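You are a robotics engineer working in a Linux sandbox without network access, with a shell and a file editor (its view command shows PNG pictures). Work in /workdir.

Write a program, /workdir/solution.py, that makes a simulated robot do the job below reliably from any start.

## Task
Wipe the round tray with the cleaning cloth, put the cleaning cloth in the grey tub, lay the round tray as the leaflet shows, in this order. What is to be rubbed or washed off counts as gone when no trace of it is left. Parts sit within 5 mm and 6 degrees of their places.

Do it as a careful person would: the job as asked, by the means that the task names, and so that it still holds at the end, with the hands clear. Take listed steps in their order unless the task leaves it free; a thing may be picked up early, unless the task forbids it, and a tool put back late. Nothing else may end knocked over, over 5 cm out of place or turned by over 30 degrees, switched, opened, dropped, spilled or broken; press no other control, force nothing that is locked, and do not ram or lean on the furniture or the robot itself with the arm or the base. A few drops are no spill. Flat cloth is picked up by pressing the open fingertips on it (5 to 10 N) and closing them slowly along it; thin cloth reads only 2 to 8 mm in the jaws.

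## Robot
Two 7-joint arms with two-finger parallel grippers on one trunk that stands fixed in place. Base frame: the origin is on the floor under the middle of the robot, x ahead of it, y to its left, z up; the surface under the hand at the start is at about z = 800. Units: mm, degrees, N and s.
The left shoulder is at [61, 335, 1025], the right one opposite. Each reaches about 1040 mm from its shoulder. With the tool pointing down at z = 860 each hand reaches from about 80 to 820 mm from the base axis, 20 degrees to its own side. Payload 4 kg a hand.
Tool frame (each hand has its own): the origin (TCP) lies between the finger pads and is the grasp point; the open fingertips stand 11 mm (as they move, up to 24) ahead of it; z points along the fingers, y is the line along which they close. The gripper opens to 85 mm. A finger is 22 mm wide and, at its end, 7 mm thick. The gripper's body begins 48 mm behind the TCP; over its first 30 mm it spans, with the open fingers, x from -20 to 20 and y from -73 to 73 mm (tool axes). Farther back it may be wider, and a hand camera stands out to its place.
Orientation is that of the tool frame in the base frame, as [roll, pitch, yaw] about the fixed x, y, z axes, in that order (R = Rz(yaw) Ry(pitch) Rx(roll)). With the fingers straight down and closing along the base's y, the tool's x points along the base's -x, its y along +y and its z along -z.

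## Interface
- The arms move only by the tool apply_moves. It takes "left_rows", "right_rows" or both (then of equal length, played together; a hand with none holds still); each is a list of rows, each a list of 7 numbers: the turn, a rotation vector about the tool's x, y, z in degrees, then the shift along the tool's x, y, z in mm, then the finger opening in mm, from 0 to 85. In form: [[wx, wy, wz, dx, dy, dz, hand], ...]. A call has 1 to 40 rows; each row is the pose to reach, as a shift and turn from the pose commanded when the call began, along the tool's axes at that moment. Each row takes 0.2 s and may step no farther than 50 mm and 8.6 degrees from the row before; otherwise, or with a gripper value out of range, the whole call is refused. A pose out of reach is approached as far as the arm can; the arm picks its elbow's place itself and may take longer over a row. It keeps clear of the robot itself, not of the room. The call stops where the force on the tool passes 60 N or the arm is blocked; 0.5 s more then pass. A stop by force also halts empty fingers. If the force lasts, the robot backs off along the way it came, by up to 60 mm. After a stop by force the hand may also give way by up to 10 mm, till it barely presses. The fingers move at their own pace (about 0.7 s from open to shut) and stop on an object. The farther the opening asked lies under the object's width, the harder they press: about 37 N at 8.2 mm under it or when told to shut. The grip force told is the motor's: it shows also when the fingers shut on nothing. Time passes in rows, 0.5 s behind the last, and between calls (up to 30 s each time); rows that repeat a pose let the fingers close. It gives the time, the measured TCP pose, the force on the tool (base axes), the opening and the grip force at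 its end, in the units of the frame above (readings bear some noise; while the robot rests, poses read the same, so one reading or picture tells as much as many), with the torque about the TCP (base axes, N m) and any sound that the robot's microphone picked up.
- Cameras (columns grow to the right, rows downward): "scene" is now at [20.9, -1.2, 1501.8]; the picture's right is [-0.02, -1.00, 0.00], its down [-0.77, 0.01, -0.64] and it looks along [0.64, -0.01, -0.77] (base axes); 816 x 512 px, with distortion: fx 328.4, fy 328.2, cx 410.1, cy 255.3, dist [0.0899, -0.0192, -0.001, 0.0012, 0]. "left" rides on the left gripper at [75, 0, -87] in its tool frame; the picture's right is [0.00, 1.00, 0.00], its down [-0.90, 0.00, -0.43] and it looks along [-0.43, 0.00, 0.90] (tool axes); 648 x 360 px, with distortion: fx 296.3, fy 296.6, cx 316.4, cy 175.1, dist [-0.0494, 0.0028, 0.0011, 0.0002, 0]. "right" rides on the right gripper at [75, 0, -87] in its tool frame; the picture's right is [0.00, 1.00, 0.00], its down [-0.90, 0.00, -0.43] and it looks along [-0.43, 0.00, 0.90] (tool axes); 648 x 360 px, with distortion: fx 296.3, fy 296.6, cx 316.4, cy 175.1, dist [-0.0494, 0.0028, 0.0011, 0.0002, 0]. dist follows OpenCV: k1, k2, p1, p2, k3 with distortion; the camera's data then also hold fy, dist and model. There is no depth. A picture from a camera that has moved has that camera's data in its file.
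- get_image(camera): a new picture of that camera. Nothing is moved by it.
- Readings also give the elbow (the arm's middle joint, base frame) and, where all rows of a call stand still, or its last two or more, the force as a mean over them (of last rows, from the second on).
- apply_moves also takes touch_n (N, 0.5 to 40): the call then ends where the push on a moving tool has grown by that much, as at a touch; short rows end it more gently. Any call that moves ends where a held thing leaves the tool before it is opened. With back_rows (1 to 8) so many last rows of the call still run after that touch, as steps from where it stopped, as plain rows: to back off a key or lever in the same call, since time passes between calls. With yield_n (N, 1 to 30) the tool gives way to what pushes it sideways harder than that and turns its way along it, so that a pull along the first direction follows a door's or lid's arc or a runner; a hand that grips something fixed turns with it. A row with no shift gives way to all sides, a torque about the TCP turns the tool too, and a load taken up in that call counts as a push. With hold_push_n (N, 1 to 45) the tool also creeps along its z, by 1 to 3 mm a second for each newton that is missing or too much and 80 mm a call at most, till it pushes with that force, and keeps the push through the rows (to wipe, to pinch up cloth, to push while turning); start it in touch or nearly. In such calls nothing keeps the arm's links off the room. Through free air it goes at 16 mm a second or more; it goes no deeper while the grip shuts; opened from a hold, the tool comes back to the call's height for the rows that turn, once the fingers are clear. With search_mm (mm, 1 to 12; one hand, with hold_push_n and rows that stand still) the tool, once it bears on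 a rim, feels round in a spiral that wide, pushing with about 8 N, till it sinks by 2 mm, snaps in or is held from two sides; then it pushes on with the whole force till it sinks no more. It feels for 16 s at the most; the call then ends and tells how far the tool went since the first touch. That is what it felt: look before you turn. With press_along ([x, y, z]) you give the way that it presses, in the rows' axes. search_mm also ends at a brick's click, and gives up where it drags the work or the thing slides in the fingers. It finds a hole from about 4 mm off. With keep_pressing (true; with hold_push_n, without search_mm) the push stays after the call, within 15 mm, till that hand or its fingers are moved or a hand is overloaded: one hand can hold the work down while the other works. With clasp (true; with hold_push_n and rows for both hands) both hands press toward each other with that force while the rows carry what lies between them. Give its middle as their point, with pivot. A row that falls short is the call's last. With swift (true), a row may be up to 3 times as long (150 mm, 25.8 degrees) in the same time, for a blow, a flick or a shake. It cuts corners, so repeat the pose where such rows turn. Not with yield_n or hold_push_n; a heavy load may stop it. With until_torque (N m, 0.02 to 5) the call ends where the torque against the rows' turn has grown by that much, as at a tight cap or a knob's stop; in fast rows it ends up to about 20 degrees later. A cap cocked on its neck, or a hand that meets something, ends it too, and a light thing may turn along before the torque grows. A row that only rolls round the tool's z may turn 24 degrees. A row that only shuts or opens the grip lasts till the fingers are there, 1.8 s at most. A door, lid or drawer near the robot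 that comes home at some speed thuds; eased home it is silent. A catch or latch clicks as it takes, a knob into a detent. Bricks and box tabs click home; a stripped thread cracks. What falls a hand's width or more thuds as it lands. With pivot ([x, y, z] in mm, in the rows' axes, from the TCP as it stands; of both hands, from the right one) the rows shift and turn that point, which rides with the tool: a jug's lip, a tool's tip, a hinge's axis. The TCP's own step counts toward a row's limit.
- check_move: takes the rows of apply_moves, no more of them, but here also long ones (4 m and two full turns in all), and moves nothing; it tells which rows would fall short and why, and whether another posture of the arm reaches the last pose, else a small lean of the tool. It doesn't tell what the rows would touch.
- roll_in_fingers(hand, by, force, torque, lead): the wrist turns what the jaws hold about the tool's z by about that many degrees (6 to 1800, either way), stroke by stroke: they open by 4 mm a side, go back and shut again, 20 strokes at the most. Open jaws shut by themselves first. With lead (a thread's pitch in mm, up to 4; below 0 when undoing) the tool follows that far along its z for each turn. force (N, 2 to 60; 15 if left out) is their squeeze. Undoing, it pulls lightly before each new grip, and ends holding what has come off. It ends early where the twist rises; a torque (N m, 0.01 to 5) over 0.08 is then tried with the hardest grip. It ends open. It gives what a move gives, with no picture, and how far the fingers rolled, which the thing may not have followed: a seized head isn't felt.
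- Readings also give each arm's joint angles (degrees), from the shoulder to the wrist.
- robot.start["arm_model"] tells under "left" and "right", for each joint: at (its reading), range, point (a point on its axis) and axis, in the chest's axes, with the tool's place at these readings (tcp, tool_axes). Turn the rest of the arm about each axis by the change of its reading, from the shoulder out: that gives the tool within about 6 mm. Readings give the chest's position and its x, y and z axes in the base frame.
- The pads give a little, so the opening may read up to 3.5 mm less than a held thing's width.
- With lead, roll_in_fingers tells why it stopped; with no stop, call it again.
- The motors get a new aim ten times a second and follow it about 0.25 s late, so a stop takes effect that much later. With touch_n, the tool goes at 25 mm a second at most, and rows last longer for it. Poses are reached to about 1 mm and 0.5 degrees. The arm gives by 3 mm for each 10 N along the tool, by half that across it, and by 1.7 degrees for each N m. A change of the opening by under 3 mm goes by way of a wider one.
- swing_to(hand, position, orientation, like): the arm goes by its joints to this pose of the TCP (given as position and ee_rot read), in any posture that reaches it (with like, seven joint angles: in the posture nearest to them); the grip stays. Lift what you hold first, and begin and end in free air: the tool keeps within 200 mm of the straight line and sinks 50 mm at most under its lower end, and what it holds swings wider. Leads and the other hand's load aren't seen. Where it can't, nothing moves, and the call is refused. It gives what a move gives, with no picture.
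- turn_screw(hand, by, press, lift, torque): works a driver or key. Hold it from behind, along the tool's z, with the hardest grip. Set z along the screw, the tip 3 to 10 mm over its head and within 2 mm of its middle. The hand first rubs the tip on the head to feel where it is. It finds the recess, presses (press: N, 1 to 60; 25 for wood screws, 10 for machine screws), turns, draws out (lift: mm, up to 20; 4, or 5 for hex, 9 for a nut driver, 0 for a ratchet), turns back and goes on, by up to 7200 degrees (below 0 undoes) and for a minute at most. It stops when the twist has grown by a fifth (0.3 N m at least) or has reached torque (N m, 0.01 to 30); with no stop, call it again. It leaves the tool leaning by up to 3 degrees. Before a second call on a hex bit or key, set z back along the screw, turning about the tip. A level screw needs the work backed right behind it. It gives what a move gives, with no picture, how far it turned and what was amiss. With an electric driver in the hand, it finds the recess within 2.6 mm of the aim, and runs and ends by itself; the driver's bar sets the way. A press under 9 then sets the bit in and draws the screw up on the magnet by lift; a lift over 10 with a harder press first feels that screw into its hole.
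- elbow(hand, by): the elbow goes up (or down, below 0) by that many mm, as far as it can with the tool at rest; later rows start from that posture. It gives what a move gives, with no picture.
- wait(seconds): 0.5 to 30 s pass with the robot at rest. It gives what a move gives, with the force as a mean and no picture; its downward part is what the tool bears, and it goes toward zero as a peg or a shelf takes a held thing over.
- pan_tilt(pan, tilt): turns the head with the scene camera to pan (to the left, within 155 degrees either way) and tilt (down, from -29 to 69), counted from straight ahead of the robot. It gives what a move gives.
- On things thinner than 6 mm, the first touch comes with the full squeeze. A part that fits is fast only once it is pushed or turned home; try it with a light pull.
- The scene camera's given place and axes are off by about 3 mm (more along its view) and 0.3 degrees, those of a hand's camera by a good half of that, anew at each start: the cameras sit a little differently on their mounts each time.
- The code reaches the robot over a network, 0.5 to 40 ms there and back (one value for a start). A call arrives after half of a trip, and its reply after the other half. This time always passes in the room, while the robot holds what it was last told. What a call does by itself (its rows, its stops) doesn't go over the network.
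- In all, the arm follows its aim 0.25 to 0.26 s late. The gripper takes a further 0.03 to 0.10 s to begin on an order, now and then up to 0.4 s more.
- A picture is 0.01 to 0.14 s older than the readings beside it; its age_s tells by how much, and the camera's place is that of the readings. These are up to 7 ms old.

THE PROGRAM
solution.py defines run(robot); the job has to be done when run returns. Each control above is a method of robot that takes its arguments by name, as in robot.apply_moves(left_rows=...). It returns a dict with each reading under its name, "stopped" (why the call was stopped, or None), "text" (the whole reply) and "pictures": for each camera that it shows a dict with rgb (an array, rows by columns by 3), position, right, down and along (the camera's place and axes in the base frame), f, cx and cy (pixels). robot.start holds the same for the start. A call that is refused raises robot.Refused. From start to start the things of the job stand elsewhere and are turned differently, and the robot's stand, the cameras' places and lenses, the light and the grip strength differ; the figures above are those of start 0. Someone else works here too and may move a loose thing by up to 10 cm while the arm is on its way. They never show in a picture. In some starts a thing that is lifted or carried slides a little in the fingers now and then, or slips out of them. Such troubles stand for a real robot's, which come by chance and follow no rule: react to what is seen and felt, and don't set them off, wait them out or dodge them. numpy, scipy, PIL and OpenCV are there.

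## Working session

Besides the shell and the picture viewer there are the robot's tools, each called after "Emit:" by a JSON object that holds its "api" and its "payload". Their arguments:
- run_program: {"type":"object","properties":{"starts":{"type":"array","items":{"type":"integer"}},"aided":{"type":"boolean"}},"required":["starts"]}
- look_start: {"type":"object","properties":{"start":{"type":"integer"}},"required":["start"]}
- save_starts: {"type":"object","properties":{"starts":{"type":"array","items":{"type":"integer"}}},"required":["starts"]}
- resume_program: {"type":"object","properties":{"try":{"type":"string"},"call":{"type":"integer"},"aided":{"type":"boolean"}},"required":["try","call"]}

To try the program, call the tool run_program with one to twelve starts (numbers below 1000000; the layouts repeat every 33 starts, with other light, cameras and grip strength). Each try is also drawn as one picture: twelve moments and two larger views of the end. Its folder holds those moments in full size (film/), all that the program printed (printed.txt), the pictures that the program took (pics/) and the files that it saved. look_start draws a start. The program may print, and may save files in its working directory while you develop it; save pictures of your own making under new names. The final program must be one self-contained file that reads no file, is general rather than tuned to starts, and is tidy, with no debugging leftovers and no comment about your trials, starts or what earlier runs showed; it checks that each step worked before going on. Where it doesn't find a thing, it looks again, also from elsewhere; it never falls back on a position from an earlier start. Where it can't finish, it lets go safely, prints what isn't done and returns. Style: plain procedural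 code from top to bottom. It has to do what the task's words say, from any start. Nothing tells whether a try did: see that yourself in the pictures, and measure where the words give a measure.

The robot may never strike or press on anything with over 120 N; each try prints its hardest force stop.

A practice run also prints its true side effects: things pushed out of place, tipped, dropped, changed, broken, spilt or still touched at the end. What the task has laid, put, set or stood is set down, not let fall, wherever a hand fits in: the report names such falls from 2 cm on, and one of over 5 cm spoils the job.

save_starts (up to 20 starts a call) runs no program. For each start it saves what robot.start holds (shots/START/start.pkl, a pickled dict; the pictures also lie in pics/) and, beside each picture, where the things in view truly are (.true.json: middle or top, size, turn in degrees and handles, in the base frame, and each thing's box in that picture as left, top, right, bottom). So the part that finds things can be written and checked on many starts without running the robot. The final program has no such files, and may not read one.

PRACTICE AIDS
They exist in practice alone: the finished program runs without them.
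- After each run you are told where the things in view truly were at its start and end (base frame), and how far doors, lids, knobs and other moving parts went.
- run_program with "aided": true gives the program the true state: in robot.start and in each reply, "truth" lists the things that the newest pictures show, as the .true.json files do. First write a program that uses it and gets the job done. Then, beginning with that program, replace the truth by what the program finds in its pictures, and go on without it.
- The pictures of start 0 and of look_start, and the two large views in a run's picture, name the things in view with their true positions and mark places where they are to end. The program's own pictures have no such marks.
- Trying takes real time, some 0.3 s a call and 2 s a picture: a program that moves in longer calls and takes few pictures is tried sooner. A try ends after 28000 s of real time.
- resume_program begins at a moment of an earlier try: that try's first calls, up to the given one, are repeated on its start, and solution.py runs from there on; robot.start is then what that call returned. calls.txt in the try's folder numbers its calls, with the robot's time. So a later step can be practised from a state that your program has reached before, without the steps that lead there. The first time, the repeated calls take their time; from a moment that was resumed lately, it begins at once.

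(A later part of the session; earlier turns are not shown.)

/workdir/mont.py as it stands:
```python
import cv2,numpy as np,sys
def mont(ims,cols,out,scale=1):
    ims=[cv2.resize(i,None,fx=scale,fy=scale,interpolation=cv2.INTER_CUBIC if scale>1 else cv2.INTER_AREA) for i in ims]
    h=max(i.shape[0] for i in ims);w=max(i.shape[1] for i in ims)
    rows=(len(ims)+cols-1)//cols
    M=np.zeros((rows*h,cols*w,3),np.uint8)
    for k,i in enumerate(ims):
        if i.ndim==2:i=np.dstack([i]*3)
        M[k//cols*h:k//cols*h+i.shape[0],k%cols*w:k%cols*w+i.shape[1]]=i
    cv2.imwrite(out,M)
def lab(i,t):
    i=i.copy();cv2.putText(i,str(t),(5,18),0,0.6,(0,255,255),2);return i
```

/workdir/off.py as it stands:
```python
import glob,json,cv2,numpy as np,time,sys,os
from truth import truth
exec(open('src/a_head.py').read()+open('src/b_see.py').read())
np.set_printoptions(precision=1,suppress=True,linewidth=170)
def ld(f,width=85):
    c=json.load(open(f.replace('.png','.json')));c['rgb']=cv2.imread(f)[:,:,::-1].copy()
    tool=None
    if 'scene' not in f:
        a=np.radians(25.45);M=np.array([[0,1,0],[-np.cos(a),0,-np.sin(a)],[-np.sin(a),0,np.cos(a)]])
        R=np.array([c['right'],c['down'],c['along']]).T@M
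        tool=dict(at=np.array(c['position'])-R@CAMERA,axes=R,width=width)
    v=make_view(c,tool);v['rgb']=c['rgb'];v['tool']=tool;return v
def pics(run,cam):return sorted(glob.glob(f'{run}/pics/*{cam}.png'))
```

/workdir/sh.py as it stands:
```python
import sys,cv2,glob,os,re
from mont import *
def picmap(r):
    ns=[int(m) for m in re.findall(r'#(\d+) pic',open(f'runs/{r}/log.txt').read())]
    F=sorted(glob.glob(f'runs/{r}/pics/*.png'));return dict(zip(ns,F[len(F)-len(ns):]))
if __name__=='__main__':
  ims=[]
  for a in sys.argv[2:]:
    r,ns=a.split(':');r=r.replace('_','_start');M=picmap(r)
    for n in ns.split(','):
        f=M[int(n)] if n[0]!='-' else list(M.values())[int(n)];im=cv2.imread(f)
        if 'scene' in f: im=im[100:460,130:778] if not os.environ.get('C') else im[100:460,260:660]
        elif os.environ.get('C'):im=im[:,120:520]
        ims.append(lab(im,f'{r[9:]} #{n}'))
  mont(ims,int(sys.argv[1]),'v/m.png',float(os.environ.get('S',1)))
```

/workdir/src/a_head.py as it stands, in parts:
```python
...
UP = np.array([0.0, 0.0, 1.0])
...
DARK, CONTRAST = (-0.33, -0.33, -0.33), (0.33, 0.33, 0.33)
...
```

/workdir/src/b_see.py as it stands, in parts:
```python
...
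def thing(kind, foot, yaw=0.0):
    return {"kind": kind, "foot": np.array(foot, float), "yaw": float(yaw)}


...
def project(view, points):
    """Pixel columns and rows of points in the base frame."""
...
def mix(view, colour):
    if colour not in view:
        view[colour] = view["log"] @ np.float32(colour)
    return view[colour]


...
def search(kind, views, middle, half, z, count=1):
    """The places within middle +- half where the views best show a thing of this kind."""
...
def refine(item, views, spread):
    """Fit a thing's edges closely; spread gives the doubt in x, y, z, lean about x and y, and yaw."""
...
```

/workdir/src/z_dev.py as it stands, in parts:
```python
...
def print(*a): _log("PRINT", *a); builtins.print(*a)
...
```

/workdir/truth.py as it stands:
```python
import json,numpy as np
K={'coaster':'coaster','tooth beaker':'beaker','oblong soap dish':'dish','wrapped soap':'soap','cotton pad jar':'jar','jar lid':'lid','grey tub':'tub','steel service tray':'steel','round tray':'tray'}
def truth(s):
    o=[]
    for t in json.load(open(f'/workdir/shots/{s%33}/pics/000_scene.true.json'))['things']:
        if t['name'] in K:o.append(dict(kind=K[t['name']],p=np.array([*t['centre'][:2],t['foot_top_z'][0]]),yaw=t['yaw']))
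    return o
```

View /workdir/v/m.png

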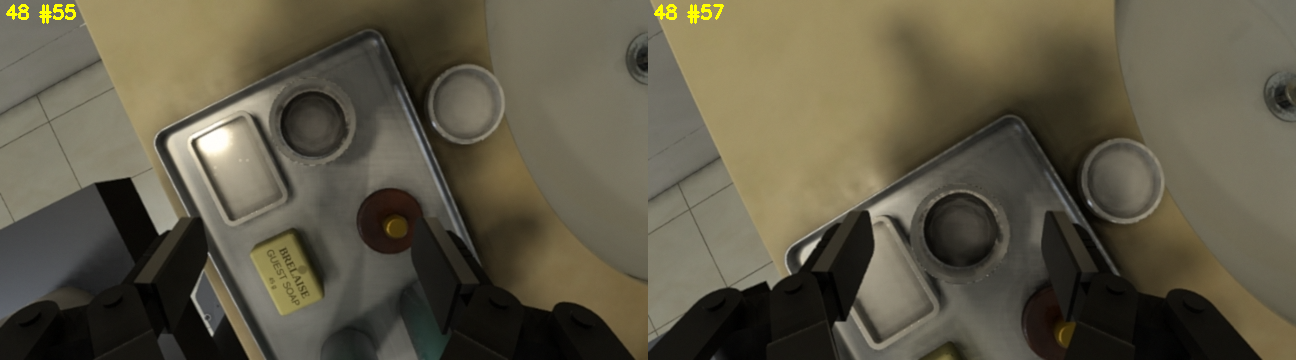

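```bash
cd /workdir && cat > summ.py <<'E'
import sys,re,glob
for d in sys.argv[1:]:
  for f in sorted(glob.glob(f'runs/{d}*/log.txt')):
    L=open(f).read().splitlines()
    print('==',f,L[-1][:7])
    n=0
    for l in L:
        m=re.search(r'#(\d+)',l)
        if m:n=m.group(1)
        s=l[7:].strip()
        if s.startswith('PRINT') or 'Traceback' in l or 'Error' in l: print('  ',l[:6],'#',n,s[:200])
        elif re.match(r'(confirm|pick_up|set_down|transfer) ',s) and s.endswith('False'): print('  ',l[:6],'#',n,s[:110],'False')
        elif s.startswith('survey'): print('  ',l[:6],'#',n,'survey')
        elif s.startswith('shift'): print('  ',l[:6],s)
        elif s.startswith('#') and re.search(r'\] [a-zA-Z]',s.split(' q ')[-1]) and 'TOUCH' not in s: print('  ',l[:6],s[:60],'...',s.split('] ')[-1][:120])
E
python summ.py 014_start33 014_start37 014_start38 014_start41 014_start42 014_start44 014_start52
```

```text
== runs/014_start33/log.txt  377.9 
     23.7 # 13 survey
     49.8 shift [ 0.1  0.  -1.9]
    213.6 shift [-0.3  1.4  2.4]
== runs/014_start37/log.txt  444.4 
     29.8 # 13 survey
     54.3 shift [-1.9  0.6  1.3]
    204.9 # 111 confirm <coaster [709.3 192.  800. ] y0.0 s0.66> . => False False
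    204.9 # 111 transfer <plan right <coaster [709.3 192.  800. ] y0.0 s0.66>->[ 744.  -190.5  805. ] w62.6 take[701.7 186.5 8 False
    218.3 # 120 survey
    280.6 # 159 confirm <lid [ 640.5 -198.8  857.7] y-180.0 s0.88> . => False False
    280.6 # 159 pick_up <plan right <lid [ 640.5 -198.8  857.7] y-180.0 s0.88>->[ 644.5 -198.4  857.7] w15 take[ 640.5 -198.8  False
    283.6 # 161 transfer <plan right <lid [ 640.5 -198.8  857.7] y-180.0 s0.88>->[ 644.5 -198.4  857.7] w15 take[ 640.7 -198.5 False
    299.0 # 170 survey
    312.8 # 172 confirm <lid [ 446.5 -203.   804. ] y0.0 s0.46> . => False False
    312.8 # 172 transfer <plan right <lid [ 446.5 -203.   804. ] y0.0 s0.46>->[ 644.5 -198.4  857.7] w15 take[ 446.5 -203.   8 False
    366.0 # 199 survey
== runs/014_start38/log.txt  364.3 
     25.7 # 13 survey
     55.1 shift [-1.4 -0.8  2.2]
    210.0 # 114 confirm <coaster [748.7 146.8 800. ] y0.0 s0.63> . => False False
    210.0 # 114 transfer <plan right <coaster [748.7 146.8 800. ] y0.0 s0.63>->[ 791.8 -239.9  805. ] w62.6 take[741.1 141.2 8 False
    222.5 # 123 survey
== runs/014_start41/log.txt  375.1 
     25.5 # 13 survey
     55.0 shift [-0.3 -0.5  1.3]
    217.8 shift [ 0.   0.9 -0.5]
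== runs/014_start42/log.txt  578.5 
     24.7 # 13 survey
     50.4 shift [-0.8  2.7  0.2]
    252.3 # 155 confirm <lid [ 642.8 -199.5  857.7] y-180.0 s0.83> . => False False
    252.3 # 155 pick_up <plan right <lid [ 642.8 -199.5  857.7] y-180.0 s0.83>->[ 646.2 -199.2  857.7] w15 take[ 642.8 -199.5  False
    254.6 # 157 transfer <plan right <lid [ 642.8 -199.5  857.7] y-180.0 s0.83>->[ 646.2 -199.2  857.7] w15 take[ 642.3 -198.9 False
    310.1 # 184 survey
    321.8 # 186 confirm <lid [ 446.6 -223.8  804. ] y0.0 s0.46> . => False False
    321.8 # 186 transfer <plan right <lid [ 446.6 -223.8  804. ] y0.0 s0.46>->[ 646.2 -199.2  857.7] w15 take[ 446.6 -223.8  8 False
    378.2 # 213 survey
    389.4 # 215 confirm <lid [ 697.1 -210.3  805. ] y0.0 s0.46> . => False False
    389.4 # 215 transfer <plan right <lid [ 697.1 -210.3  805. ] y0.0 s0.46>->[ 646.2 -199.2  857.7] w15 take[ 697.1 -210.3  8 False
    444.6 # 242 survey
    468.8 shift [-0.   0.7 -4.7]
== runs/014_start44/log.txt  431.8 
     24.8 # 13 survey
     50.3 shift [ 0.7 -0.5 -0.9]
    185.7 shift [ 1.2 -2.  -0.7]
    253.7 # 147 confirm <coaster [708.7 269.  800. ] y0.0 s0.64> . => False False
    253.7 # 147 transfer <plan left <coaster [708.7 269.  800. ] y0.0 s0.64>->[337.8  95.9 804. ] w62.6 take[708.7 269.  820.2 False
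    264.7 # 155 survey
== runs/014_start52/log.txt  414.7 
     24.4 # 13 survey
     49.9 shift [-0.5  0.7  0.9]
    273.1 # 172 confirm <lid [ 690.2 -199.5  857.7] y-180.0 s0.83> . => False False
    273.1 # 172 pick_up <plan right <lid [ 690.2 -199.5  857.7] y-180.0 s0.83>->[ 693.6 -200.4  857.7] w15 take[ 690.2 -199.5  False
    275.3 # 174 transfer <plan right <lid [ 690.2 -199.5  857.7] y-180.0 s0.83>->[ 693.6 -200.4  857.7] w15 take[ 690.3 -199.3 False
    329.0 # 201 survey
```

```bash
cd /workdir && grep -E 'CONF|EXP|shift' runs/014_start42/log.txt | cut -c1-200 | head -90
```

```text
  15.5   CONF tray err [2.3 2.9 0. ] tilt 0
  50.4   shift [-0.8  2.7  0.2]
  54.3   CONF tray err [2.8 0.  0. ] tilt 0
 107.7   CONF tub err [18.   2.   0.5] tilt 0 dyaw -0.1
 119.0   CONF tray err [3.6 0.7 0. ] tilt 0
 122.4   CONF jar err [ 1.4 -0.   0. ] tilt 0
 122.4   CONF soap err [ 1.7 -0.3  0. ] tilt 0 dyaw 179.8
 122.4   CONF dish err [1.6 0.2 0.4] tilt 0 dyaw -0.4
 125.0   CONF jar err [1.3 0.4 0. ] tilt 0
 138.8   EXP <jar [ 644.8 -201.3  824.3] y-48.0> jar err [ 0.8 -0.3  0.3] tilt 0 FIT jar err [ 0.3  0.3 -0.6] tilt 0
 142.2   EXP <jar [ 646.8 -199.6  805.2] y-48.0> jar err [ 1.8 -0.6  0.2] tilt 0 FIT jar err [ 1.3 -0.1 -0.5] tilt 0
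 146.9   CONF jar err [ 1.2 -0.2  0. ] tilt 0
 150.4   CONF dish err [1.7 0.3 0.4] tilt 0 dyaw -0.1
 150.4   CONF coaster err [ 1.6  0.6 -0.4] tilt 0
 153.2   CONF dish err [0.9 0.4 0.4] tilt 0 dyaw 0.0
 164.4   EXP <dish [ 645.6 -105.5  823.6] y-90.4> dish err [-0.4  0.5 -0. ] tilt 0 dyaw -0.4 FIT dish err [0.9 0.8 0.2] tilt 0 dyaw -0.4
 167.4   EXP <dish [ 645.4 -103.7  805. ] y-89.9> dish err [-0.6  0.3 -0.6] tilt 0 dyaw 0.1 FIT dish err [ 0.8  0.5 -0.4] tilt 0 dyaw 0.1
 174.3   CONF dish err [1.  0.6 0.4] tilt 0 dyaw 0.3
 177.9   CONF coaster err [ 1.4  0.3 -0.4] tilt 0
 181.2   CONF coaster err [ 1.3  0.6 -0.4] tilt 0
 192.3   EXP <coaster [ 746.  -101.1  825.5] y23.5> coaster err [ 1.  -0.1  0.1] tilt 0 FIT coaster err [1.1 0.1 1.2] tilt 0
 195.0   EXP <coaster [745.3 -98.2 805.2] y23.6> coaster err [ 1.3 -0.2 -0.1] tilt 0 FIT coaster err [1.4 0.2 0.4] tilt 0
 199.5   CONF coaster err [ 1.6  0.  -0.4] tilt 0
 202.5   CONF coaster err [ 1.6  0.7 -0.4] tilt 0
 206.1   CONF coaster err [ 0.7  0.6 -0.4] tilt 0
 218.0   EXP <coaster [ 746.1 -189.8  825.8] y-96.4> coaster err [ 0.1  0.2 -0.6] tilt 1 FIT coaster err [1.  0.1 0.5] tilt 1
 220.8   EXP <coaster [ 745.3 -189.9  805. ] y-96.5> coaster err [ 0.3  0.1 -0.4] tilt 0 FIT coaster err [1.1 0.1 1. ] tilt 0
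 225.7   CONF coaster err [ 0.7  0.5 -0.4] tilt 0
 228.7   CONF lid err [ 0.7 -0.2  0.5] tilt 0
 228.7   CONF soap err [ 0.4 -0.3  0. ] tilt 0 dyaw 178.9
 228.7   CONF beaker err [ 1.1 -0.3  0. ] tilt 0
 232.2   CONF lid err [ 1.6 -0.1  0.5] tilt 0
 241.4   EXP <lid [ 647.5 -200.4  873.6] y0.6> lid err [ 0.5 -0.4  0.1] tilt 0 FIT lid err [2.9 0.7 3.2] tilt 0
 244.2   EXP <lid [ 643.3 -200.   857.8] y0.6> lid err [ 0.3 -0.   0.3] tilt 0 FIT lid err [1.6 1.  2.4] tilt 0
 248.2   CONF lid err [-0.7  1.1  0.2] tilt 0
 249.8   CONF lid err [-0.2  0.5  0.2] tilt 0
 468.8   shift [-0.   0.7 -4.7]
 471.9   CONF soap err [-0.3 -0.6  5.5] tilt 0 dyaw 179.7
 474.0   CONF soap err [ 0.3 -1.4  0. ] tilt 0 dyaw 0.0
 485.5   EXP <soap [337.6 -10.2 821.4] y-45.2> soap err [-0.4 -0.2  0.4] tilt 1 dyaw -0.2 FIT soap err [-0.2 -1.   0.8] tilt 1 dyaw 0.6
 488.9   EXP <soap [340.5  -8.5 816.1] y-46.0> soap err [-0.5  0.5  0.1] tilt 0 dyaw 0.0 FIT soap err [ 0.1 -0.7  0.3] tilt 0 dyaw 0.8
 491.5   EXP <soap [338.7 -10.  804.2] y-45.5> soap err [-1.3 -0.   0.2] tilt 0 dyaw -0.5 FIT soap err [-0.3 -0.8  0.7] tilt 0 dyaw 0.2
 498.1   CONF soap err [ 0.2 -0.5  0. ] tilt 0 dyaw 0.1
 504.8   CONF soap err [1.7 0.2 0. ] tilt 0 dyaw 0.1
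 508.7   CONF soap err [0.9 0.4 0. ] tilt 0 dyaw -0.0
 517.4   EXP <soap [ 645.8 -103.2  830.3] y-90.4> soap err [-0.2 -0.2  0.3] tilt 1 dyaw -0.4 FIT soap err [1.1 0.9 1. ] tilt 1 dyaw -0.3
 520.1   EXP <soap [ 646.4 -105.2  809.9] y-89.9> soap err [-0.6 -0.2 -0.1] tilt 0 dyaw 0.1 FIT soap err [0.8 1.1 1.3] tilt 0 dyaw 0.8
 527.0   CONF soap err [0.1 0.5 0. ] tilt 0 dyaw 0.5
 529.6   CONF beaker err [1.8 0.1 0. ] tilt 0
 531.5   CONF beaker err [1.1 0.3 0. ] tilt 0
 541.5   EXP <beaker [745.7 -98.1 825.3] y-23.8> beaker err [0.7 0.9 0.3] tilt 0 FIT beaker err [1.1 0.1 0.6] tilt 0
 544.1   EXP <beaker [744.7 -97.8 810. ] y-23.7> beaker err [-0.3  1.2  0. ] tilt 0 FIT beaker err [0.6 0.7 0.4] tilt 0
 548.0   CONF beaker err [1.  0.3 0. ] tilt 0
 551.5   CONF beaker err [0.9 0.4 0. ] tilt 0
 553.2   CONF beaker err [ 1.1 -0.3  0. ] tilt 0
 566.3   EXP <beaker [ 745.6 -190.3  831.6] y-12.2> beaker err [ 0.6  0.7 -0.4] tilt 0 FIT beaker err [1.  1.1 1.1] tilt 0
 569.8   EXP <beaker [ 746.  -191.   810.1] y-12.2> beaker err [ 1.  -0.   0.1] tilt 0 FIT beaker err [1.3 0.5 1.7] tilt 0
 574.4   CONF beaker err [0.5 0.5 0. ] tilt 0
```

```bash
cd /workdir && python sh.py 3 014_37:111,159 014_38:114 014_44:147 014_42:153,155 && for s in 37 38 44; do grep SURVEY runs/014_start$s/log.txt | head -2 | grep -o '<coaster[^>]*>' | tr '\n' ' '; echo; done; python - <<'E'
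from truth import truth
for s in (37,38,44):
    T=truth(s%33); print(s,T if not isinstance(T,dict) else {k:v for k,v in T.items() if 'coaster' in k})
E
```

```text
<coaster [314.8 130.5 804. ] y0.0 s0.76> <coaster [709.3 192.  800. ] y0.0 s0.66> <coaster [743.3 -97.2 805. ] y-0.0 s0.76> <coaster [364. -14. 804.] y0.0 s0.66> 
<coaster [388.7 -60.2 804. ] y0.0 s0.64> <coaster [748.7 146.8 800. ] y0.0 s0.63> <coaster [ 790.8 -148.2  805. ] y-0.0 s0.64> <coaster [578.3  26.6 800. ] y0.0 s0.58> 
<coaster [344.2 189.5 804. ] y0.0 s0.71> <coaster [708.7 269.  800. ] y0.0 s0.64> <coaster [742.8   0.6 805. ] y-180.0 s0.71> <coaster [342.5  88.1 804. ] y0.0 s0.66> 
37 [{'kind': 'tray', 'p': array([ 692., -145.,  800.]), 'yaw': -90.0}, {'kind': 'coaster', 'p': array([312., 130., 804.]), 'yaw': 1.0}, {'kind': 'beaker', 'p': array([518., 212., 800.]), 'yaw': 58.0}, {'kind': 'coaster', 'p': array([362., -15., 804.]), 'yaw': -38.0}, {'kind': 'beaker', 'p': array([522., 101., 800.]), 'yaw': 156.0}, {'kind': 'dish', 'p': array([348., 274., 804.]), 'yaw': -89.0}, {'kind': 'soap', 'p': array([412.,  82., 804.]), 'yaw': -177.0}, {'kind': 'jar', 'p': array([422., 265., 804.]), 'yaw': -90.0}, {'kind': 'lid', 'p': array([422., 175., 804.]), 'yaw': -90.0}, {'kind': 'tub', 'p': array([ 382., -191.,  800.]), 'yaw': -85.0}, {'kind': 'steel', 'p': array([375., 135., 800.]), 'yaw': -90.0}]
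38 [{'kind': 'tray', 'p': array([ 742., -195.,  800.]), 'yaw': -90.0}, {'kind': 'coaster', 'p': array([579.,  25., 800.]), 'yaw': 55.0}, {'kind': 'beaker', 'p': array([481.,  30., 804.]), 'yaw': -90.0}, {'kind': 'coaster', 'p': array([389., -60., 804.]), 'yaw': -90.0}, {'kind': 'beaker', 'p': array([481., -60., 804.]), 'yaw': -90.0}, {'kind': 'dish', 'p': array([389., 205., 804.]), 'yaw': -90.0}, {'kind': 'soap', 'p': array([405.,  29., 804.]), 'yaw': -61.0}, {'kind': 'jar', 'p': array([448., 108., 804.]), 'yaw': 174.0}, {'kind': 'lid', 'p': array([365., 315., 800.]), 'yaw': 26.0}, {'kind': 'tub', 'p': array([ 439., -243.,  800.]), 'yaw': -93.0}, {'kind': 'steel', 'p': array([435.,  75., 800.]), 'yaw': -90.0}]
44 [{'kind': 'tray', 'p': array([692., -45., 800.]), 'yaw': -90.0}, {'kind': 'coaster', 'p': array([342., 192., 804.]), 'yaw': 53.0}, {'kind': 'beaker', 'p': array([431., 180., 804.]), 'yaw': -90.0}, {'kind': 'coaster', 'p': array([339.,  90., 804.]), 'yaw': -90.0}, {'kind': 'beaker', 'p': array([450.,  90., 804.]), 'yaw': -148.0}, {'kind': 'dish', 'p': array([446., 269., 804.]), 'yaw': -106.0}, {'kind': 'soap', 'p': array([374., 369., 804.]), 'yaw': -83.0}, {'kind': 'jar', 'p': array([528., 314., 800.]), 'yaw': 180.0}, {'kind': 'lid', 'p': array([464., 513., 800.]), 'yaw': -36.0}, {'kind': 'steel', 'p': array([385., 225., 800.]), 'yaw': -90.0}, {'kind': 'tub', 'p': array([ 410., -110.,  800.]), 'yaw': -100.0}]
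```

View /workdir/v/m.png

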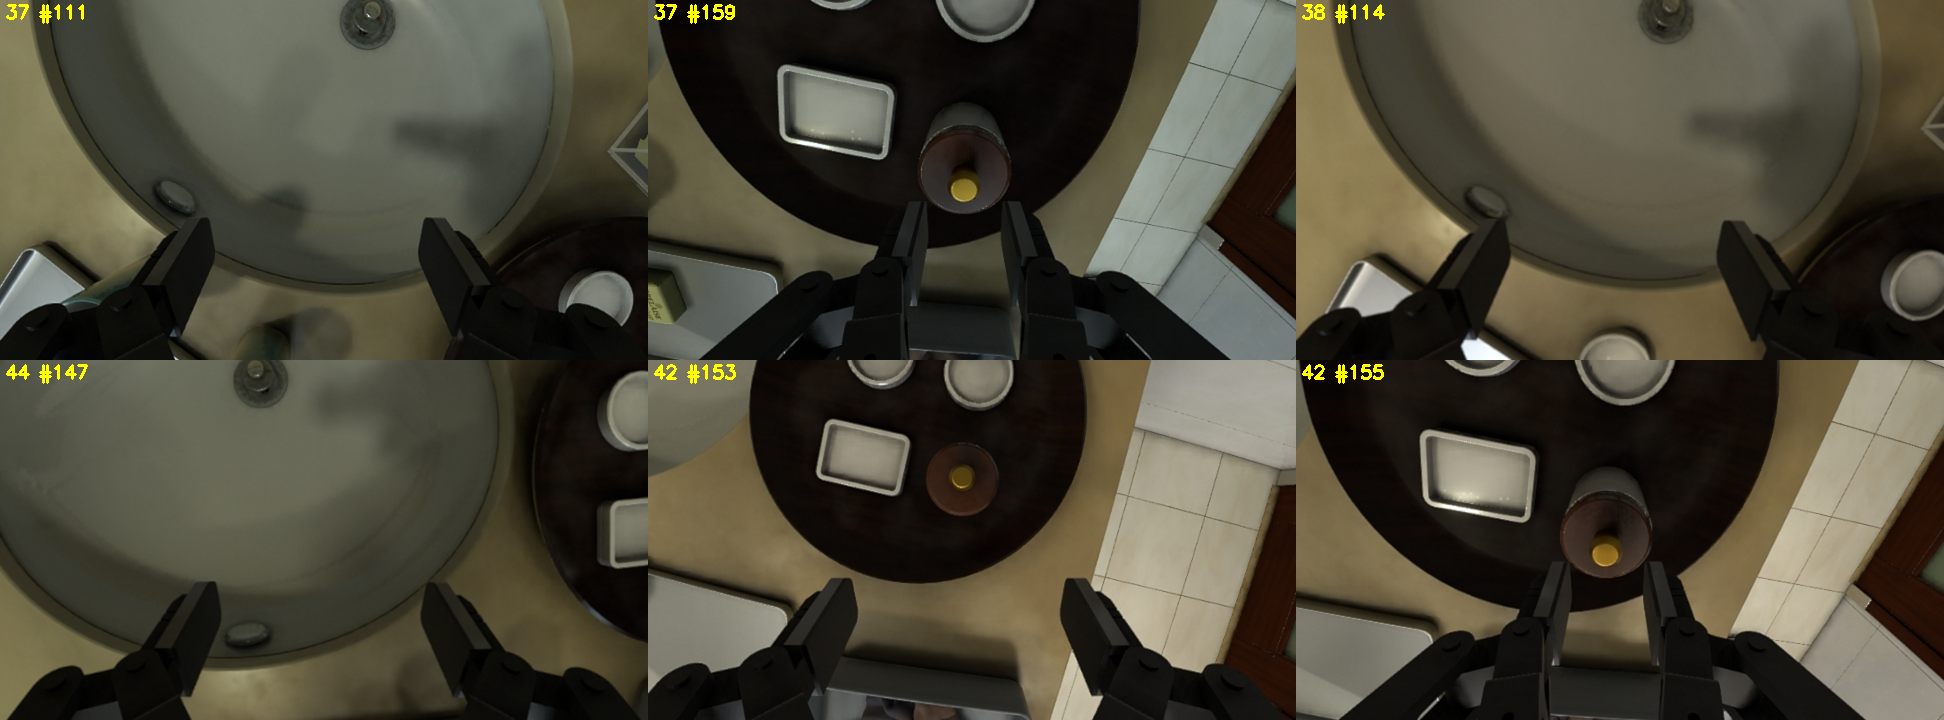

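```bash
cd /workdir && cat > errs.py <<'E'
import sys,re,glob,numpy as np,collections
np.set_printoptions(precision=1,suppress=True)
D=collections.defaultdict(list)
vec=lambda s:np.array(s.split(),float)
for d in sys.argv[1:]:
  for f in sorted(glob.glob(f'runs/{d}*/log.txt')):
    T=[]
    for l in open(f):
        m=re.search(r'EXP .*> (\w+) err \[([^\]]*)\].*FIT \w+ err \[([^\]]*)\]',l)
        if m: D['EXP',m[1]].append(vec(m[2]));D['FIT',m[1]].append(vec(m[3]))
        m=re.search(r'CONF (\w+) err \[([^\]]*)\]',l)
        if m:
            D['CONF',m[1]].append(vec(m[2]))
            if m[1]=='tray':T.append(vec(m[2])[:2])
    print(f,*T)
for k in sorted(D):
    a=np.array(D[k]);print(k,len(a),'mean',a.mean(0),'sd',a.std(0),'max',np.abs(a).max(0))
E
python errs.py 014
```

```text
runs/014_start33/log.txt [ 1.  -0.5] [-0.  -0.5] [-0.  -0.5]
runs/014_start37/log.txt [2.3 1. ] [1.7 0.6] [2.  0.5]
runs/014_start38/log.txt [ 0.7 -0.2] [-0.2  0.8] [-0.2  1.1]
runs/014_start41/log.txt [ 1.2 -1.7] [ 1.1 -1. ] [ 1.3 -1.3]
runs/014_start42/log.txt [2.3 2.9] [2.8 0. ] [3.6 0.7]
runs/014_start44/log.txt [ 1.7 -1. ] [ 1.6 -0.9] [ 1.5 -0.4]
runs/014_start48/log.txt [-0.1  3.6] [-0.2  0.9] [-0.2  1. ]
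runs/014_start52/log.txt [1.8 0.1] [ 1.3 -0.4] [ 1.5 -0.5]
('CONF', 'beaker') 63 mean [-0.1 -0.2  0.2] sd [0.9 0.6 0.9] max [1.8 1.4 5. ]
('CONF', 'coaster') 61 mean [-0.1  0.1 -0.4] sd [0.9 0.8 0. ] max [1.6 1.5 0.4]
('CONF', 'dish') 50 mean [-0.3  0.1  0.3] sd [0.9 0.6 0.4] max [1.8 1.4 2.6]
('CONF', 'jar') 35 mean [-0.3  0.1  0. ] sd [0.9 0.7 0. ] max [1.6 1.3 0. ]
('CONF', 'lid') 54 mean [-0.7  0.6  1.4] sd [1.1 1.1 7.1] max [ 5.7  2.4 53.2]
('CONF', 'soap') 50 mean [-0.3 -0.1  0.8] sd [0.9 0.6 2. ] max [2.5 1.4 6.6]
('CONF', 'tray') 24 mean [1.2 0.2 0. ] sd [1.  1.2 0. ] max [3.6 3.6 0. ]
('CONF', 'tub') 8 mean [13.2  0.4  0.5] sd [8.3 1.  0. ] max [22.1  2.   0.5]
('EXP', 'beaker') 32 mean [-0.2 -0.3 -0. ] sd [0.7 0.8 0.3] max [1.4 1.9 0.7]
('EXP', 'coaster') 28 mean [ 0.1 -0.4 -0.2] sd [0.7 0.6 0.2] max [1.3 2.  0.6]
('EXP', 'dish') 24 mean [-0.2 -0.2 -0.4] sd [0.5 0.8 0.4] max [1.2 2.  1.2]
('EXP', 'jar') 14 mean [0.5 0.  0.3] sd [0.7 0.9 0.6] max [1.8 2.1 1.7]
('EXP', 'lid') 20 mean [0.  0.3 0.2] sd [0.8 0.9 0.4] max [1.4 2.  0.7]
('EXP', 'soap') 22 mean [-0.4 -0.1  0.1] sd [0.7 0.4 0.3] max [1.5 1.  0.5]
('FIT', 'beaker') 32 mean [0.3 0.1 1.1] sd [0.8 1.  0.5] max [1.6 1.8 1.9]
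('FIT', 'coaster') 28 mean [ 0.5 -0.2  0.9] sd [0.7 0.7 0.6] max [1.7 1.6 2.1]
('FIT', 'dish') 24 mean [-0.2  0.1 -0. ] sd [0.8 0.5 0.7] max [1.8 1.4 2.5]
('FIT', 'jar') 14 mean [-0.2 -0.3 -0.4] sd [1.  0.7 0.4] max [1.9 1.3 1.3]
('FIT', 'lid') 20 mean [0.5 0.  1. ] sd [1.8 0.9 2.2] max [3.9 1.8 4.6]
('FIT', 'soap') 22 mean [-0.2  0.4  1.9] sd [0.8 1.2 2. ] max [1.6 3.2 8.2]
```

```bash
cd /workdir && cat > t6.py <<'E'
from off import *
import re
from sh import picmap
for s in (33,37,38,41,42,44,48,52):
    r=f'014_start{s}';M=picmap(r);L=open(f'runs/{r}/log.txt').read().splitlines()
    sh=np.array(re.search(r'shift \[([^\]]*)\]','\n'.join(L))[1].split(),float)
    T=[t for t in truth(s%33) if t['kind']=='tray'][0]['p']
    n=None;ns=[]
    for l in L:
        m=re.search(r'#(\d+) pic',l)
        if m:n=int(m[1])
        if 'CONF tray' in l: ns.append(n)
    v=ld(M[ns[-1]]);v['position']=v['position']+v['tool']['axes']@sh
    a=np.radians(np.arange(0,360,20));out=[]
    for t in a:
        rr=np.arange(140,160,.25);prof=0;fr=0
        for d in np.linspace(-.04,.04,9):
            P=T+np.c_[rr*np.cos(t+d),rr*np.sin(t+d),rr*0+29]
            u,w=project(v,P);prof=prof+map_coordinates(np.exp(mix(v,CONTRAST)),[w,u],order=1);fr=fr+map_coordinates(v['free'],[w,u],order=1).min()
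        g=np.gradient(prof);out.append(rr[g.argmax()]-149.5 if fr>8 else np.nan)
    print(s,v['position']-T,np.array(out))
E
python t6.py
```

```text
33 [  8.3  -1.1 337. ] [ nan  nan  0.2  0.2  0.5  0.8  1.   nan  1.  10.2  1.5  1.2  nan  nan  1.   0.5  0.8  5. ]
37 [ 10.5   1.8 329.7] [ nan  nan  nan  1.2  0.8  0.  -0.2  nan -1.  -1.2 -1.  -1.   nan  nan  0.2  0.8  1.2  4. ]
38 [  9.3   4.6 328.4] [ nan  nan  0.   0.5  0.8  1.2  1.2  nan  1.2  1.   0.5 -0.2  nan -1.  -1.  -1.5 -1.5  0.8]
41 [ 11.9   1.5 333.5] [ nan  nan  0.  -0.5 -1.  -1.2 -1.5  nan -1.2 -0.8  0.   0.5  nan  nan  1.8  2.   2.   3.2]
42 [ 15.9   1.  332.5] [ 3.2  nan  2.8  2.   1.   0.  -1.   nan -2.8 -3.  -3.  -2.8  nan  nan  0.   1.2  2.   6.2]
44 [ 11.7   4.4 335.5] [10.2  nan  nan -0.2 -0.8 -0.8 -1.   nan  nan -0.8 -0.8 -0.5 -0.5  nan  0.8  0.5  1.   4. ]
48 [  7.9   2.8 334. ] [-0.5  nan  nan  0.2  0.5  1.   1.2  nan  nan  0.8  0.5 -0.2 -0.8  nan -1.  -1.5 -1.   3.8]
52 [ 12.7   2.  333.2] [ nan  nan  0.8  0.2  0.  -0.2 -0.5  nan -1.  -0.2  0.2  0.2  nan  nan  1.2  1.   1.2  3. ]
```

```bash
cd /workdir && cat > t7.py <<'E'
from off import *
import re
from sh import picmap
from multiprocessing import Pool
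def one(s):
    r=f'014_start{s}';M=picmap(r);L=open(f'runs/{r}/log.txt').read().splitlines()
    sh=np.array(re.search(r'shift \[([^\]]*)\]','\n'.join(L))[1].split(),float)
    T=[t for t in truth(s%33) if t['kind']=='tray'][0]['p']
    w=85;o=[]
    for l in L:
        m=re.search(r'#\d+ r .* w ([\d.]+)',l)
        if m:w=float(m[1])
        m=re.search(r'#(\d+) pic right',l)
        if m and w>80:
            v=ld(M[int(m[1])],w);v['position']=v['position']+v['tool']['axes']@sh
            d=v['position']-T
            if np.linalg.norm(d[:2])>150 or d[2]<190: continue
            f=refine(thing('tray',T),[v],(2,2,2,0,0,0));ray=f['foot']+29*UP-v['position'];p=f['foot']+ray*(800-f['foot'][2])/ray[2]
            g=refine(thing('tray',T),[v],(2,2,0,0,0,0))
            o.append(f"  #{m[1]} cam{d.round()} err{(p-T)[:2]} z{f['foot'][2]-800:.1f} s{f['score']:.2f} fixed{(g['foot']-T)[:2]}")
    return f'{s} {sh}\n'+'\n'.join(o)
with Pool(8) as P: print('\n'.join(P.map(one,(33,37,38,41,42,44,52))))
E
nproc; python t7.py
```

```text
2
33 [ 0.1  0.  -1.9]
  #7 cam[  9.   4. 335.] err[ 0.4 -0.7] z1.2 s0.86 fixed[ 0.7 -0.6]
  #21 cam[ 10.  -1. 336.] err[-0.3 -0.4] z1.1 s0.87 fixed[ 0.  -0.6]
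  #53 cam[  8.  -1. 337.] err[-0.2 -0.4] z1.3 s0.87 fixed[ 0.2 -0.5]
  #72 cam[-72. -57. 251.] err[-1.9 -0.6] z-0.2 s0.88 fixed[-1.8 -0.6]
  #90 cam[ 31.  40. 250.] err[-0.6 -0.1] z0.1 s0.97 fixed[-0.5 -0.1]
  #112 cam[ 29. -52. 250.] err[ 0.4 -0.9] z0.1 s0.95 fixed[ 0.4 -0.9]
  #162 cam[-69.  34. 249.] err[-1.4  0.1] z0.1 s0.87 fixed[-1.5  0. ]
  #180 cam[-72. -61. 294.] err[-2.  -0.7] z-0.4 s0.90 fixed[-1.8 -0.6]
  #199 cam[-71.  34. 250.] err[-1.2 -0.3] z0.1 s0.86 fixed[-1.2 -0.3]
  #217 cam[ 27.  39. 248.] err[-0.  -0.2] z0.1 s0.92 fixed[ 0.1 -0.1]
  #234 cam[ 30. -49. 247.] err[ 0.  -0.7] z0.2 s0.93 fixed[ 0.1 -0.7]
  #236 cam[ 10.   2. 336.] err[-0.1 -0.3] z0.4 s0.88 fixed[-0.  -0.4]
37 [-1.9  0.6  1.3]
  #7 cam[  9.   5. 332.] err[1.  0.1] z-0.4 s0.96 fixed[0.8 0.1]
  #21 cam[ 11.   3. 334.] err[1.5 0.5] z-0.4 s0.95 fixed[1.3 0.6]
  #53 cam[ 10.   2. 330.] err[1.8 0.4] z-0.1 s0.97 fixed[1.8 0.4]
  #72 cam[-69. -59. 247.] err[-1.5 -0.5] z-2.4 s1.00 fixed[ 0.6 -0.2]
  #91 cam[-67.  32. 246.] err[-0.2  1.2] z-1.2 s1.00 fixed[0.4 1.4]
  #109 cam[ 33.  40. 247.] err[1.8 1.4] z-1.4 s0.93 fixed[0.8 1.3]
  #120 cam[  9.   1. 333.] err[1.2 0.8] z-0.5 s0.95 fixed[1. 1.]
  #138 cam[ 34. -51. 246.] err[1.1 0.1] z-1.6 s0.91 fixed[ 0.7 -0.3]
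  #155 cam[-68. -58. 290.] err[-0.9 -0.2] z-1.5 s0.99 fixed[0.2 0.1]
  #157 cam[-71. -60. 291.] err[-0.7 -0.1] z-1.2 s0.99 fixed[0.  0.2]
  #170 cam[ 13.   2. 337.] err[1.5 0.5] z-0.1 s0.97 fixed[1.4 0.5]
  #181 cam[ 12.   2. 333.] err[1.1 0.8] z-0.5 s0.98 fixed[0.8 0.8]
  #190 cam[ 12.   1. 331.] err[1.8 1.2] z0.3 s0.97 fixed[1.9 1.2]
  #199 cam[ 11.   4. 334.] err[0.9 1.2] z-0.6 s0.97 fixed[0.7 1.2]
  #217 cam[-68.  33. 246.] err[-0.2  1. ] z-1.0 s1.00 fixed[0.3 1.2]
  #234 cam[ 32.  40. 247.] err[1.7 0.8] z-1.2 s0.97 fixed[0.9 0.5]
  #252 cam[ 30. -51. 246.] err[ 1.3 -0.1] z-0.8 s0.90 fixed[ 0.9 -0.3]
  #254 cam[ 12.   4. 332.] err[1.4 0.3] z-0.3 s0.98 fixed[1.3 0.3]
38 [-1.4 -0.8  2.2]
  #7 cam[ 13.   3. 330.] err[-0.1  0.5] z-0.5 s0.95 fixed[-0.3  0.5]
  #21 cam[  9.   3. 333.] err[-0.3  0.8] z-0.6 s0.96 fixed[-0.6  0.9]
  #53 cam[  9.   5. 328.] err[-0.3  1.1] z-0.8 s0.96 fixed[-0.7  1.2]
  #72 cam[-71. -54. 245.] err[-2.  -0.3] z-1.6 s0.99 fixed[-0.6 -0.1]
  #93 cam[-72.  37. 244.] err[-2.2  1. ] z-1.0 s1.00 fixed[-1.6  1.1]
  #112 cam[ 30.  45. 246.] err[-0.5  1.6] z-1.5 s0.95 fixed[-1.5  1.3]
  #123 cam[  8.   3. 330.] err[-0.2  1. ] z-0.1 s0.97 fixed[-0.3  1. ]
  #141 cam[ 29. -46. 244.] err[-0.  -0.4] z-1.4 s0.94 fixed[-0.9 -0.5]
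  #160 cam[-69. -56. 291.] err[-1.8 -0.5] z-1.7 s0.99 fixed[-1.1 -0.4]
  #187 cam[-71.  37. 245.] err[-2.2  1. ] z-1.4 s1.00 fixed[-1.5  1.2]
  #206 cam[ 27.  43. 246.] err[-0.4  1. ] z-1.6 s0.92 fixed[-1.5  0.8]
  #224 cam[ 30. -46. 247.] err[-0.  0.] z-1.3 s0.95 fixed[-0.8 -0.2]
  #226 cam[ 10.   4. 334.] err[-0.7  1.2] z-1.1 s0.97 fixed[-1.2  1.2]
41 [-0.3 -0.5  1.3]
  #7 cam[ 13.   5. 332.] err[ 1.2 -1.3] z0.1 s0.97 fixed[ 1.2 -1.3]
  #21 cam[ 12.   2. 334.] err[ 0.9 -1. ] z0.2 s0.98 fixed[ 1.  -1.1]
  #53 cam[ 12.   2. 333.] err[ 1.2 -1.3] z0.1 s0.98 fixed[ 1.2 -1.3]
  #71 cam[-68. -60. 246.] err[-1.  -2.3] z-1.7 s0.99 fixed[ 0.3 -2. ]
  #92 cam[ 33.  39. 245.] err[ 1.9 -0.5] z-1.2 s0.95 fixed[ 1.  -0.8]
  #110 cam[ 32. -51. 245.] err[ 1.3 -1.9] z-1.2 s0.97 fixed[ 0.9 -1.9]
  #155 cam[-66.  31. 247.] err[-0.3 -0.4] z-0.7 s0.99 fixed[ 0.2 -0.4]
  #172 cam[-69. -61. 291.] err[-0.4 -1.5] z-0.9 s0.99 fixed[ 0.1 -1.3]
  #190 cam[-69.  32. 247.] err[ 0.  -0.4] z-0.5 s1.00 fixed[ 0.4 -0.3]
  #207 cam[ 31.  38. 245.] err[ 1.7 -0.4] z-1.4 s0.96 fixed[ 0.6 -0.8]
  #225 cam[ 31. -52. 246.] err[ 1.2 -1.8] z-0.9 s0.91 fixed[ 0.7 -1.9]
  #227 cam[ 13.   3. 334.] err[ 0.9 -0.8] z-0.3 s0.98 fixed[ 0.8 -0.8]
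42 [-0.8  2.7  0.2]
  #7 cam[ 15.   1. 334.] err[2.3 0.2] z-0.0 s0.97 fixed[2.3 0.2]
  #21 cam[ 11.   3. 337.] err[2.8 0.1] z-0.3 s0.94 fixed[2.6 0.1]
  #53 cam[ 16.   1. 333.] err[3.5 0.6] z-0.5 s0.97 fixed[3.3 0.6]
  #75 cam[-65. -63. 246.] err[ 0.1 -0.9] z-1.1 s1.00 fixed[ 0.9 -0.5]
  #94 cam[-65.  31. 246.] err[1.  1.1] z-0.5 s1.00 fixed[1.3 1.3]
  #113 cam[ 36.  36. 247.] err[3.  0.6] z-0.6 s0.94 fixed[2.5 0.6]
  #134 cam[ 35. -56. 247.] err[ 1.7 -0.4] z-1.2 s0.98 fixed[ 1.3 -0.1]
  #151 cam[-68. -60. 291.] err[0.5 0.2] z-0.5 s1.00 fixed[0.8 0.4]
  #153 cam[-67. -61. 292.] err[ 0.7 -0.5] z-0.9 s1.00 fixed[ 1.3 -0.2]
  #166 cam[ 15.   0. 334.] err[2.3 0.5] z-0.0 s0.95 fixed[2.2 0.5]
  #175 cam[ 15.  -0. 334.] err[2.4 1. ] z0.0 s0.97 fixed[2.4 1. ]
  #184 cam[ 15.   1. 336.] err[1.7 0.5] z0.5 s0.97 fixed[1.9 0.5]
  #195 cam[ 15.   3. 338.] err[2.1 0.7] z-0.5 s0.98 fixed[1.9 0.8]
  #204 cam[ 12.  -0. 337.] err[2.6 0.3] z0.0 s0.97 fixed[2.6 0.3]
  #213 cam[ 15.   3. 334.] err[2.4 1. ] z0.9 s0.97 fixed[2.7 0.8]
  #215 cam[-15. -74. 247.] err[ 1.6 -0.2] z-0.8 s0.99 fixed[ 1.9 -0. ]
  #224 cam[ 17.   1. 335.] err[2.4 1. ] z0.4 s0.97 fixed[2.6 1. ]
  #233 cam[ 10.  -3. 334.] err[2.7 0.5] z-0.3 s0.97 fixed[2.5 0.5]
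  #242 cam[ 15.  -0. 337.] err[2.6 0.7] z-0.0 s0.97 fixed[2.6 0.7]
  #291 cam[-62.  31. 246.] err[0.9 0.7] z-0.4 s1.00 fixed[1.2 0.8]
  #308 cam[ 37.  38. 248.] err[2.6 0.9] z-0.8 s0.97 fixed[1.9 0.8]
  #326 cam[ 35. -51. 247.] err[ 2.7 -0.1] z-1.1 s0.92 fixed[ 1.9 -0.5]
  #328 cam[ 14.  -0. 335.] err[1.9 0.3] z-0.4 s0.99 fixed[1.7 0.4]
44 [ 0.7 -0.5 -0.9]
  #7 cam[ -0.   9. 336.] err[ 1.8 -0.6] z0.1 s0.95 fixed[ 1.8 -0.6]
  #21 cam[ 11.   4. 336.] err[ 1.6 -0.9] z-0.8 s0.94 fixed[ 1.3 -0.8]
  #53 cam[ 12.   4. 335.] err[ 1.4 -0.4] z-0.6 s0.95 fixed[ 1.1 -0.4]
  #72 cam[-66. -63. 248.] err[-1.1 -1.3] z-2.3 s0.98 fixed[ 0.9 -0.9]
  #90 cam[ 35.  37. 251.] err[1.4 0.3] z-1.9 s0.94 fixed[ 0.2 -0.3]
  #144 cam[-67.  30. 250.] err[0.3 0.6] z-0.5 s0.96 fixed[0.4 0.7]
  #155 cam[ 15.   2. 336.] err[ 1.6 -0.5] z0.0 s0.96 fixed[ 1.6 -0.5]
  #173 cam[ 33. -52. 249.] err[ 1.3 -1.2] z-1.0 s0.96 fixed[ 1.1 -1.1]
  #195 cam[-64.  28. 248.] err[0.2 0.2] z-1.4 s0.96 fixed[0.8 0.6]
  #236 cam[-65. -61. 294.] err[-0.8 -1. ] z-2.1 s0.99 fixed[ 0.3 -0.6]
  #255 cam[ 32.  37. 250.] err[ 1.3 -0.1] z-1.0 s0.96 fixed[ 0.7 -0.2]
  #272 cam[ 33. -51. 248.] err[ 1.1 -1.1] z-1.5 s0.96 fixed[ 1.1 -1.2]
  #274 cam[ 12.   4. 337.] err[ 1.3 -0.2] z-0.9 s0.97 fixed[ 1.  -0.3]
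52 [-0.5  0.7  0.9]
  #7 cam[ 14.   5. 335.] err[ 1.8 -0.6] z-0.5 s0.96 fixed[ 1.7 -0.7]
  #21 cam[ 12.   2. 334.] err[ 1.4 -0.5] z-0.4 s0.94 fixed[ 1.3 -0.5]
  #53 cam[ 13.   2. 333.] err[ 1.5 -0.5] z-0.2 s0.95 fixed[ 1.5 -0.5]
  #73 cam[-69. -62. 246.] err[-1.2 -1.2] z-1.7 s0.99 fixed[ 0.4 -0.7]
  #96 cam[-66.  32. 245.] err[-0.2 -0. ] z-0.6 s0.98 fixed[0.2 0. ]
  #114 cam[ 33.  37. 247.] err[1.7 0.1] z-0.7 s0.92 fixed[ 1.3 -0.2]
  #133 cam[ 32. -53. 246.] err[ 1.4 -1. ] z-0.6 s0.97 fixed[ 0.9 -1. ]
  #150 cam[-69. -60. 292.] err[-0.4 -1. ] z-0.6 s0.99 fixed[ 0.  -0.9]
  #152 cam[-71. -62. 292.] err[-1.2 -1.3] z-1.3 s0.99 fixed[-0.4 -1.2]
  #168 cam[-68. -61. 290.] err[-0.3 -1. ] z-0.8 s0.99 fixed[ 0.2 -0.8]
  #170 cam[-70. -61. 291.] err[-0.2 -1. ] z-0.7 s0.99 fixed[ 0.2 -0.9]
  #183 cam[ 15.   1. 335.] err[ 1.  -0.6] z-0.7 s0.94 fixed[ 0.7 -0.4]
  #192 cam[ 11.  -2. 336.] err[ 1.5 -0.3] z-0.5 s0.96 fixed[ 1.3 -0.4]
  #201 cam[ 10.  -3. 335.] err[ 1.6 -0.3] z-0.3 s0.96 fixed[ 1.4 -0.3]
  #221 cam[-66.  33. 246.] err[-0.2 -0.1] z-0.7 s1.00 fixed[0.2 0. ]
  #238 cam[ 31.  39. 248.] err[ 1.3 -0. ] z-0.6 s0.96 fixed[ 0.9 -0.1]
  #255 cam[ 30. -53. 246.] err[ 1.4 -0.4] z0.1 s0.89 fixed[ 1.5 -0.4]
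  #257 cam[ 12.   1. 333.] err[ 0.7 -0.2] z-0.3 s0.98 fixed[ 0.6 -0.2]
```

```bash
cd /workdir && for s in 33 37 38 41 42 44 48 52; do grep -B12 -m1 'plan_next' runs/014_start$s/log.txt | grep -o '#[0-9]* pic' | tr '\n' ' '; echo; done; S=0.62 C=1 python sh.py 6 014_33:21,45,51 014_37:21,45,51 014_38:21,45,51 014_41:21,45,51 014_42:21,45,51 014_44:21,45,51  014_48:21,45,51 014_52:21,45,51
```

```text
#51 pic #53 pic 
#51 pic #53 pic 
#51 pic #53 pic 
#51 pic #53 pic 
#51 pic #53 pic 
#51 pic #53 pic 
#51 pic #53 pic 
#51 pic #53 pic 
```

View /workdir/v/m.png

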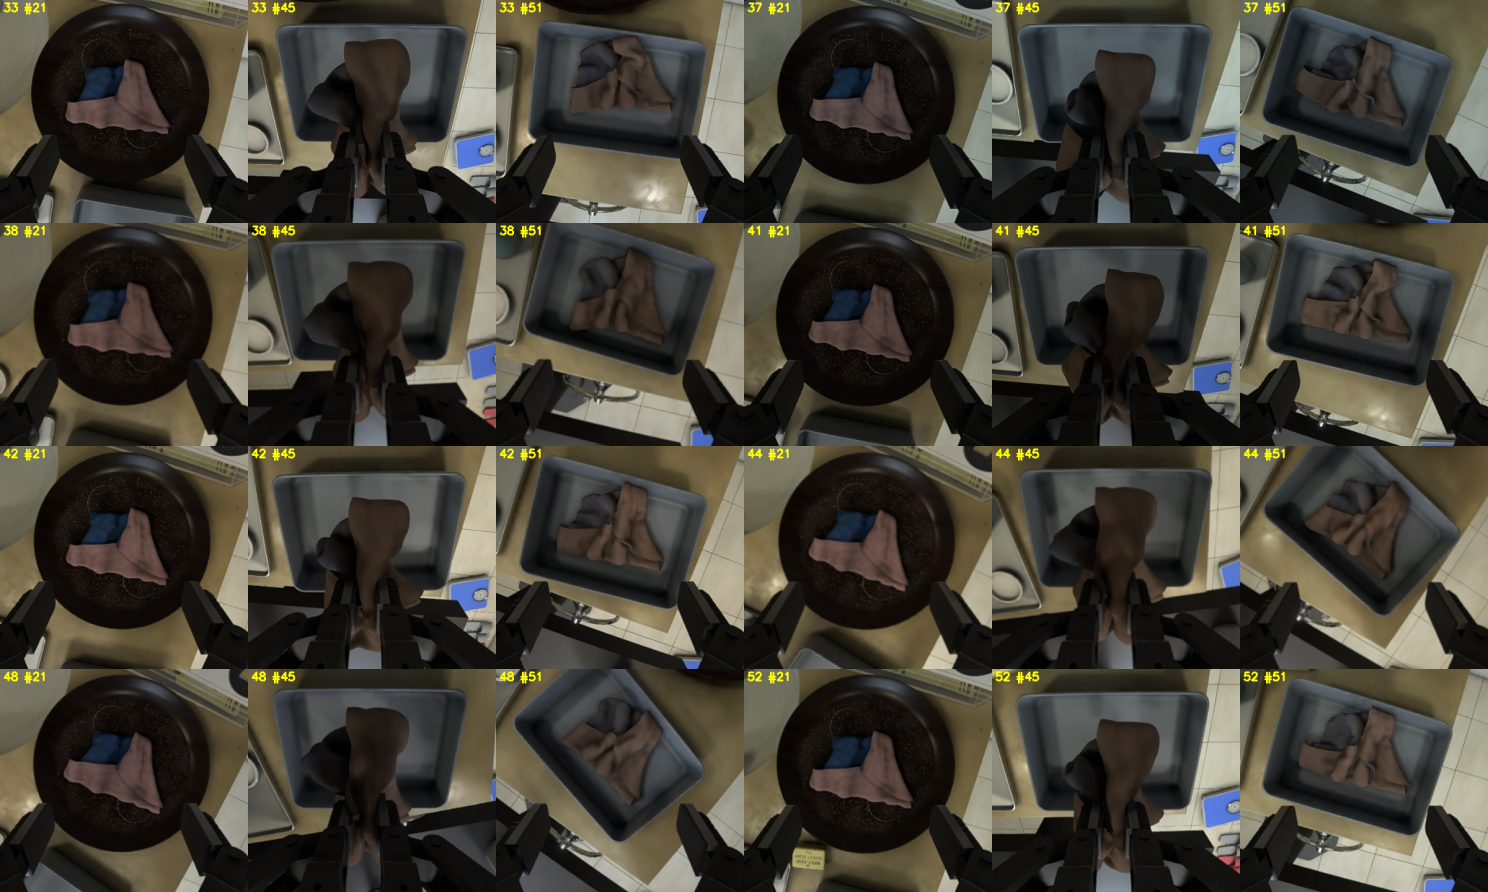

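```bash
cd /workdir && cat > t8.py <<'E'
from off import *
from sh import picmap
from mont import *
ims=[]
for s in (33,37,38,41,42,44,48,52):
    M=picmap(f'014_start{s}')
    for n in (21,51):
        v=ld(M[n]);L=cv2.GaussianBlur(v['log'],(0,0),1.5)
        a=L@np.float32([1,-1.6,0.6])
        b=L.mean(2)
        im=np.clip(a*600+60,0,255).astype(np.uint8)
        ims.append(lab(cv2.applyColorMap(im,cv2.COLORMAP_JET),f'{s} {n}'))
        if n==21: print(s,'cloth',L[170,340].round(2)*100,a[170,340].round(2),'tray',L[70,380].round(2)*100,a[70,380].round(2),'counter',L[200,490].round(2)*100,a[200,490].round(2))
mont(ims,4,'v/m.png',0.6)
E
python t8.py
```

```text
33 cloth [473. 452. 448.] 0.19 tray [388. 373. 364.] 0.1 counter [523. 522. 513.] -0.04
37 cloth [467. 453. 452.] 0.14 tray [360. 347. 336.] 0.06 counter [507. 513. 506.] -0.1
38 cloth [475. 452. 445.] 0.19 tray [374. 357. 342.] 0.07 counter [516. 512. 496.] -0.05
41 cloth [465. 445. 440.] 0.17 tray [368. 348. 333.] 0.11 counter [508. 509. 497.] -0.07
42 cloth [485. 462. 455.] 0.2 tray [372. 352. 337.] 0.12 counter [526. 523. 510.] -0.05
44 cloth [484. 461. 454.] 0.18 tray [380. 366. 353.] 0.07 counter [506. 500. 478.] -0.06
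48 cloth [474. 453. 449.] 0.19 tray [372. 358. 348.] 0.09 counter [511. 509. 501.] -0.03
52 cloth [476. 456. 450.] 0.16 tray [372. 353. 338.] 0.1 counter [519. 518. 506.] -0.06
```

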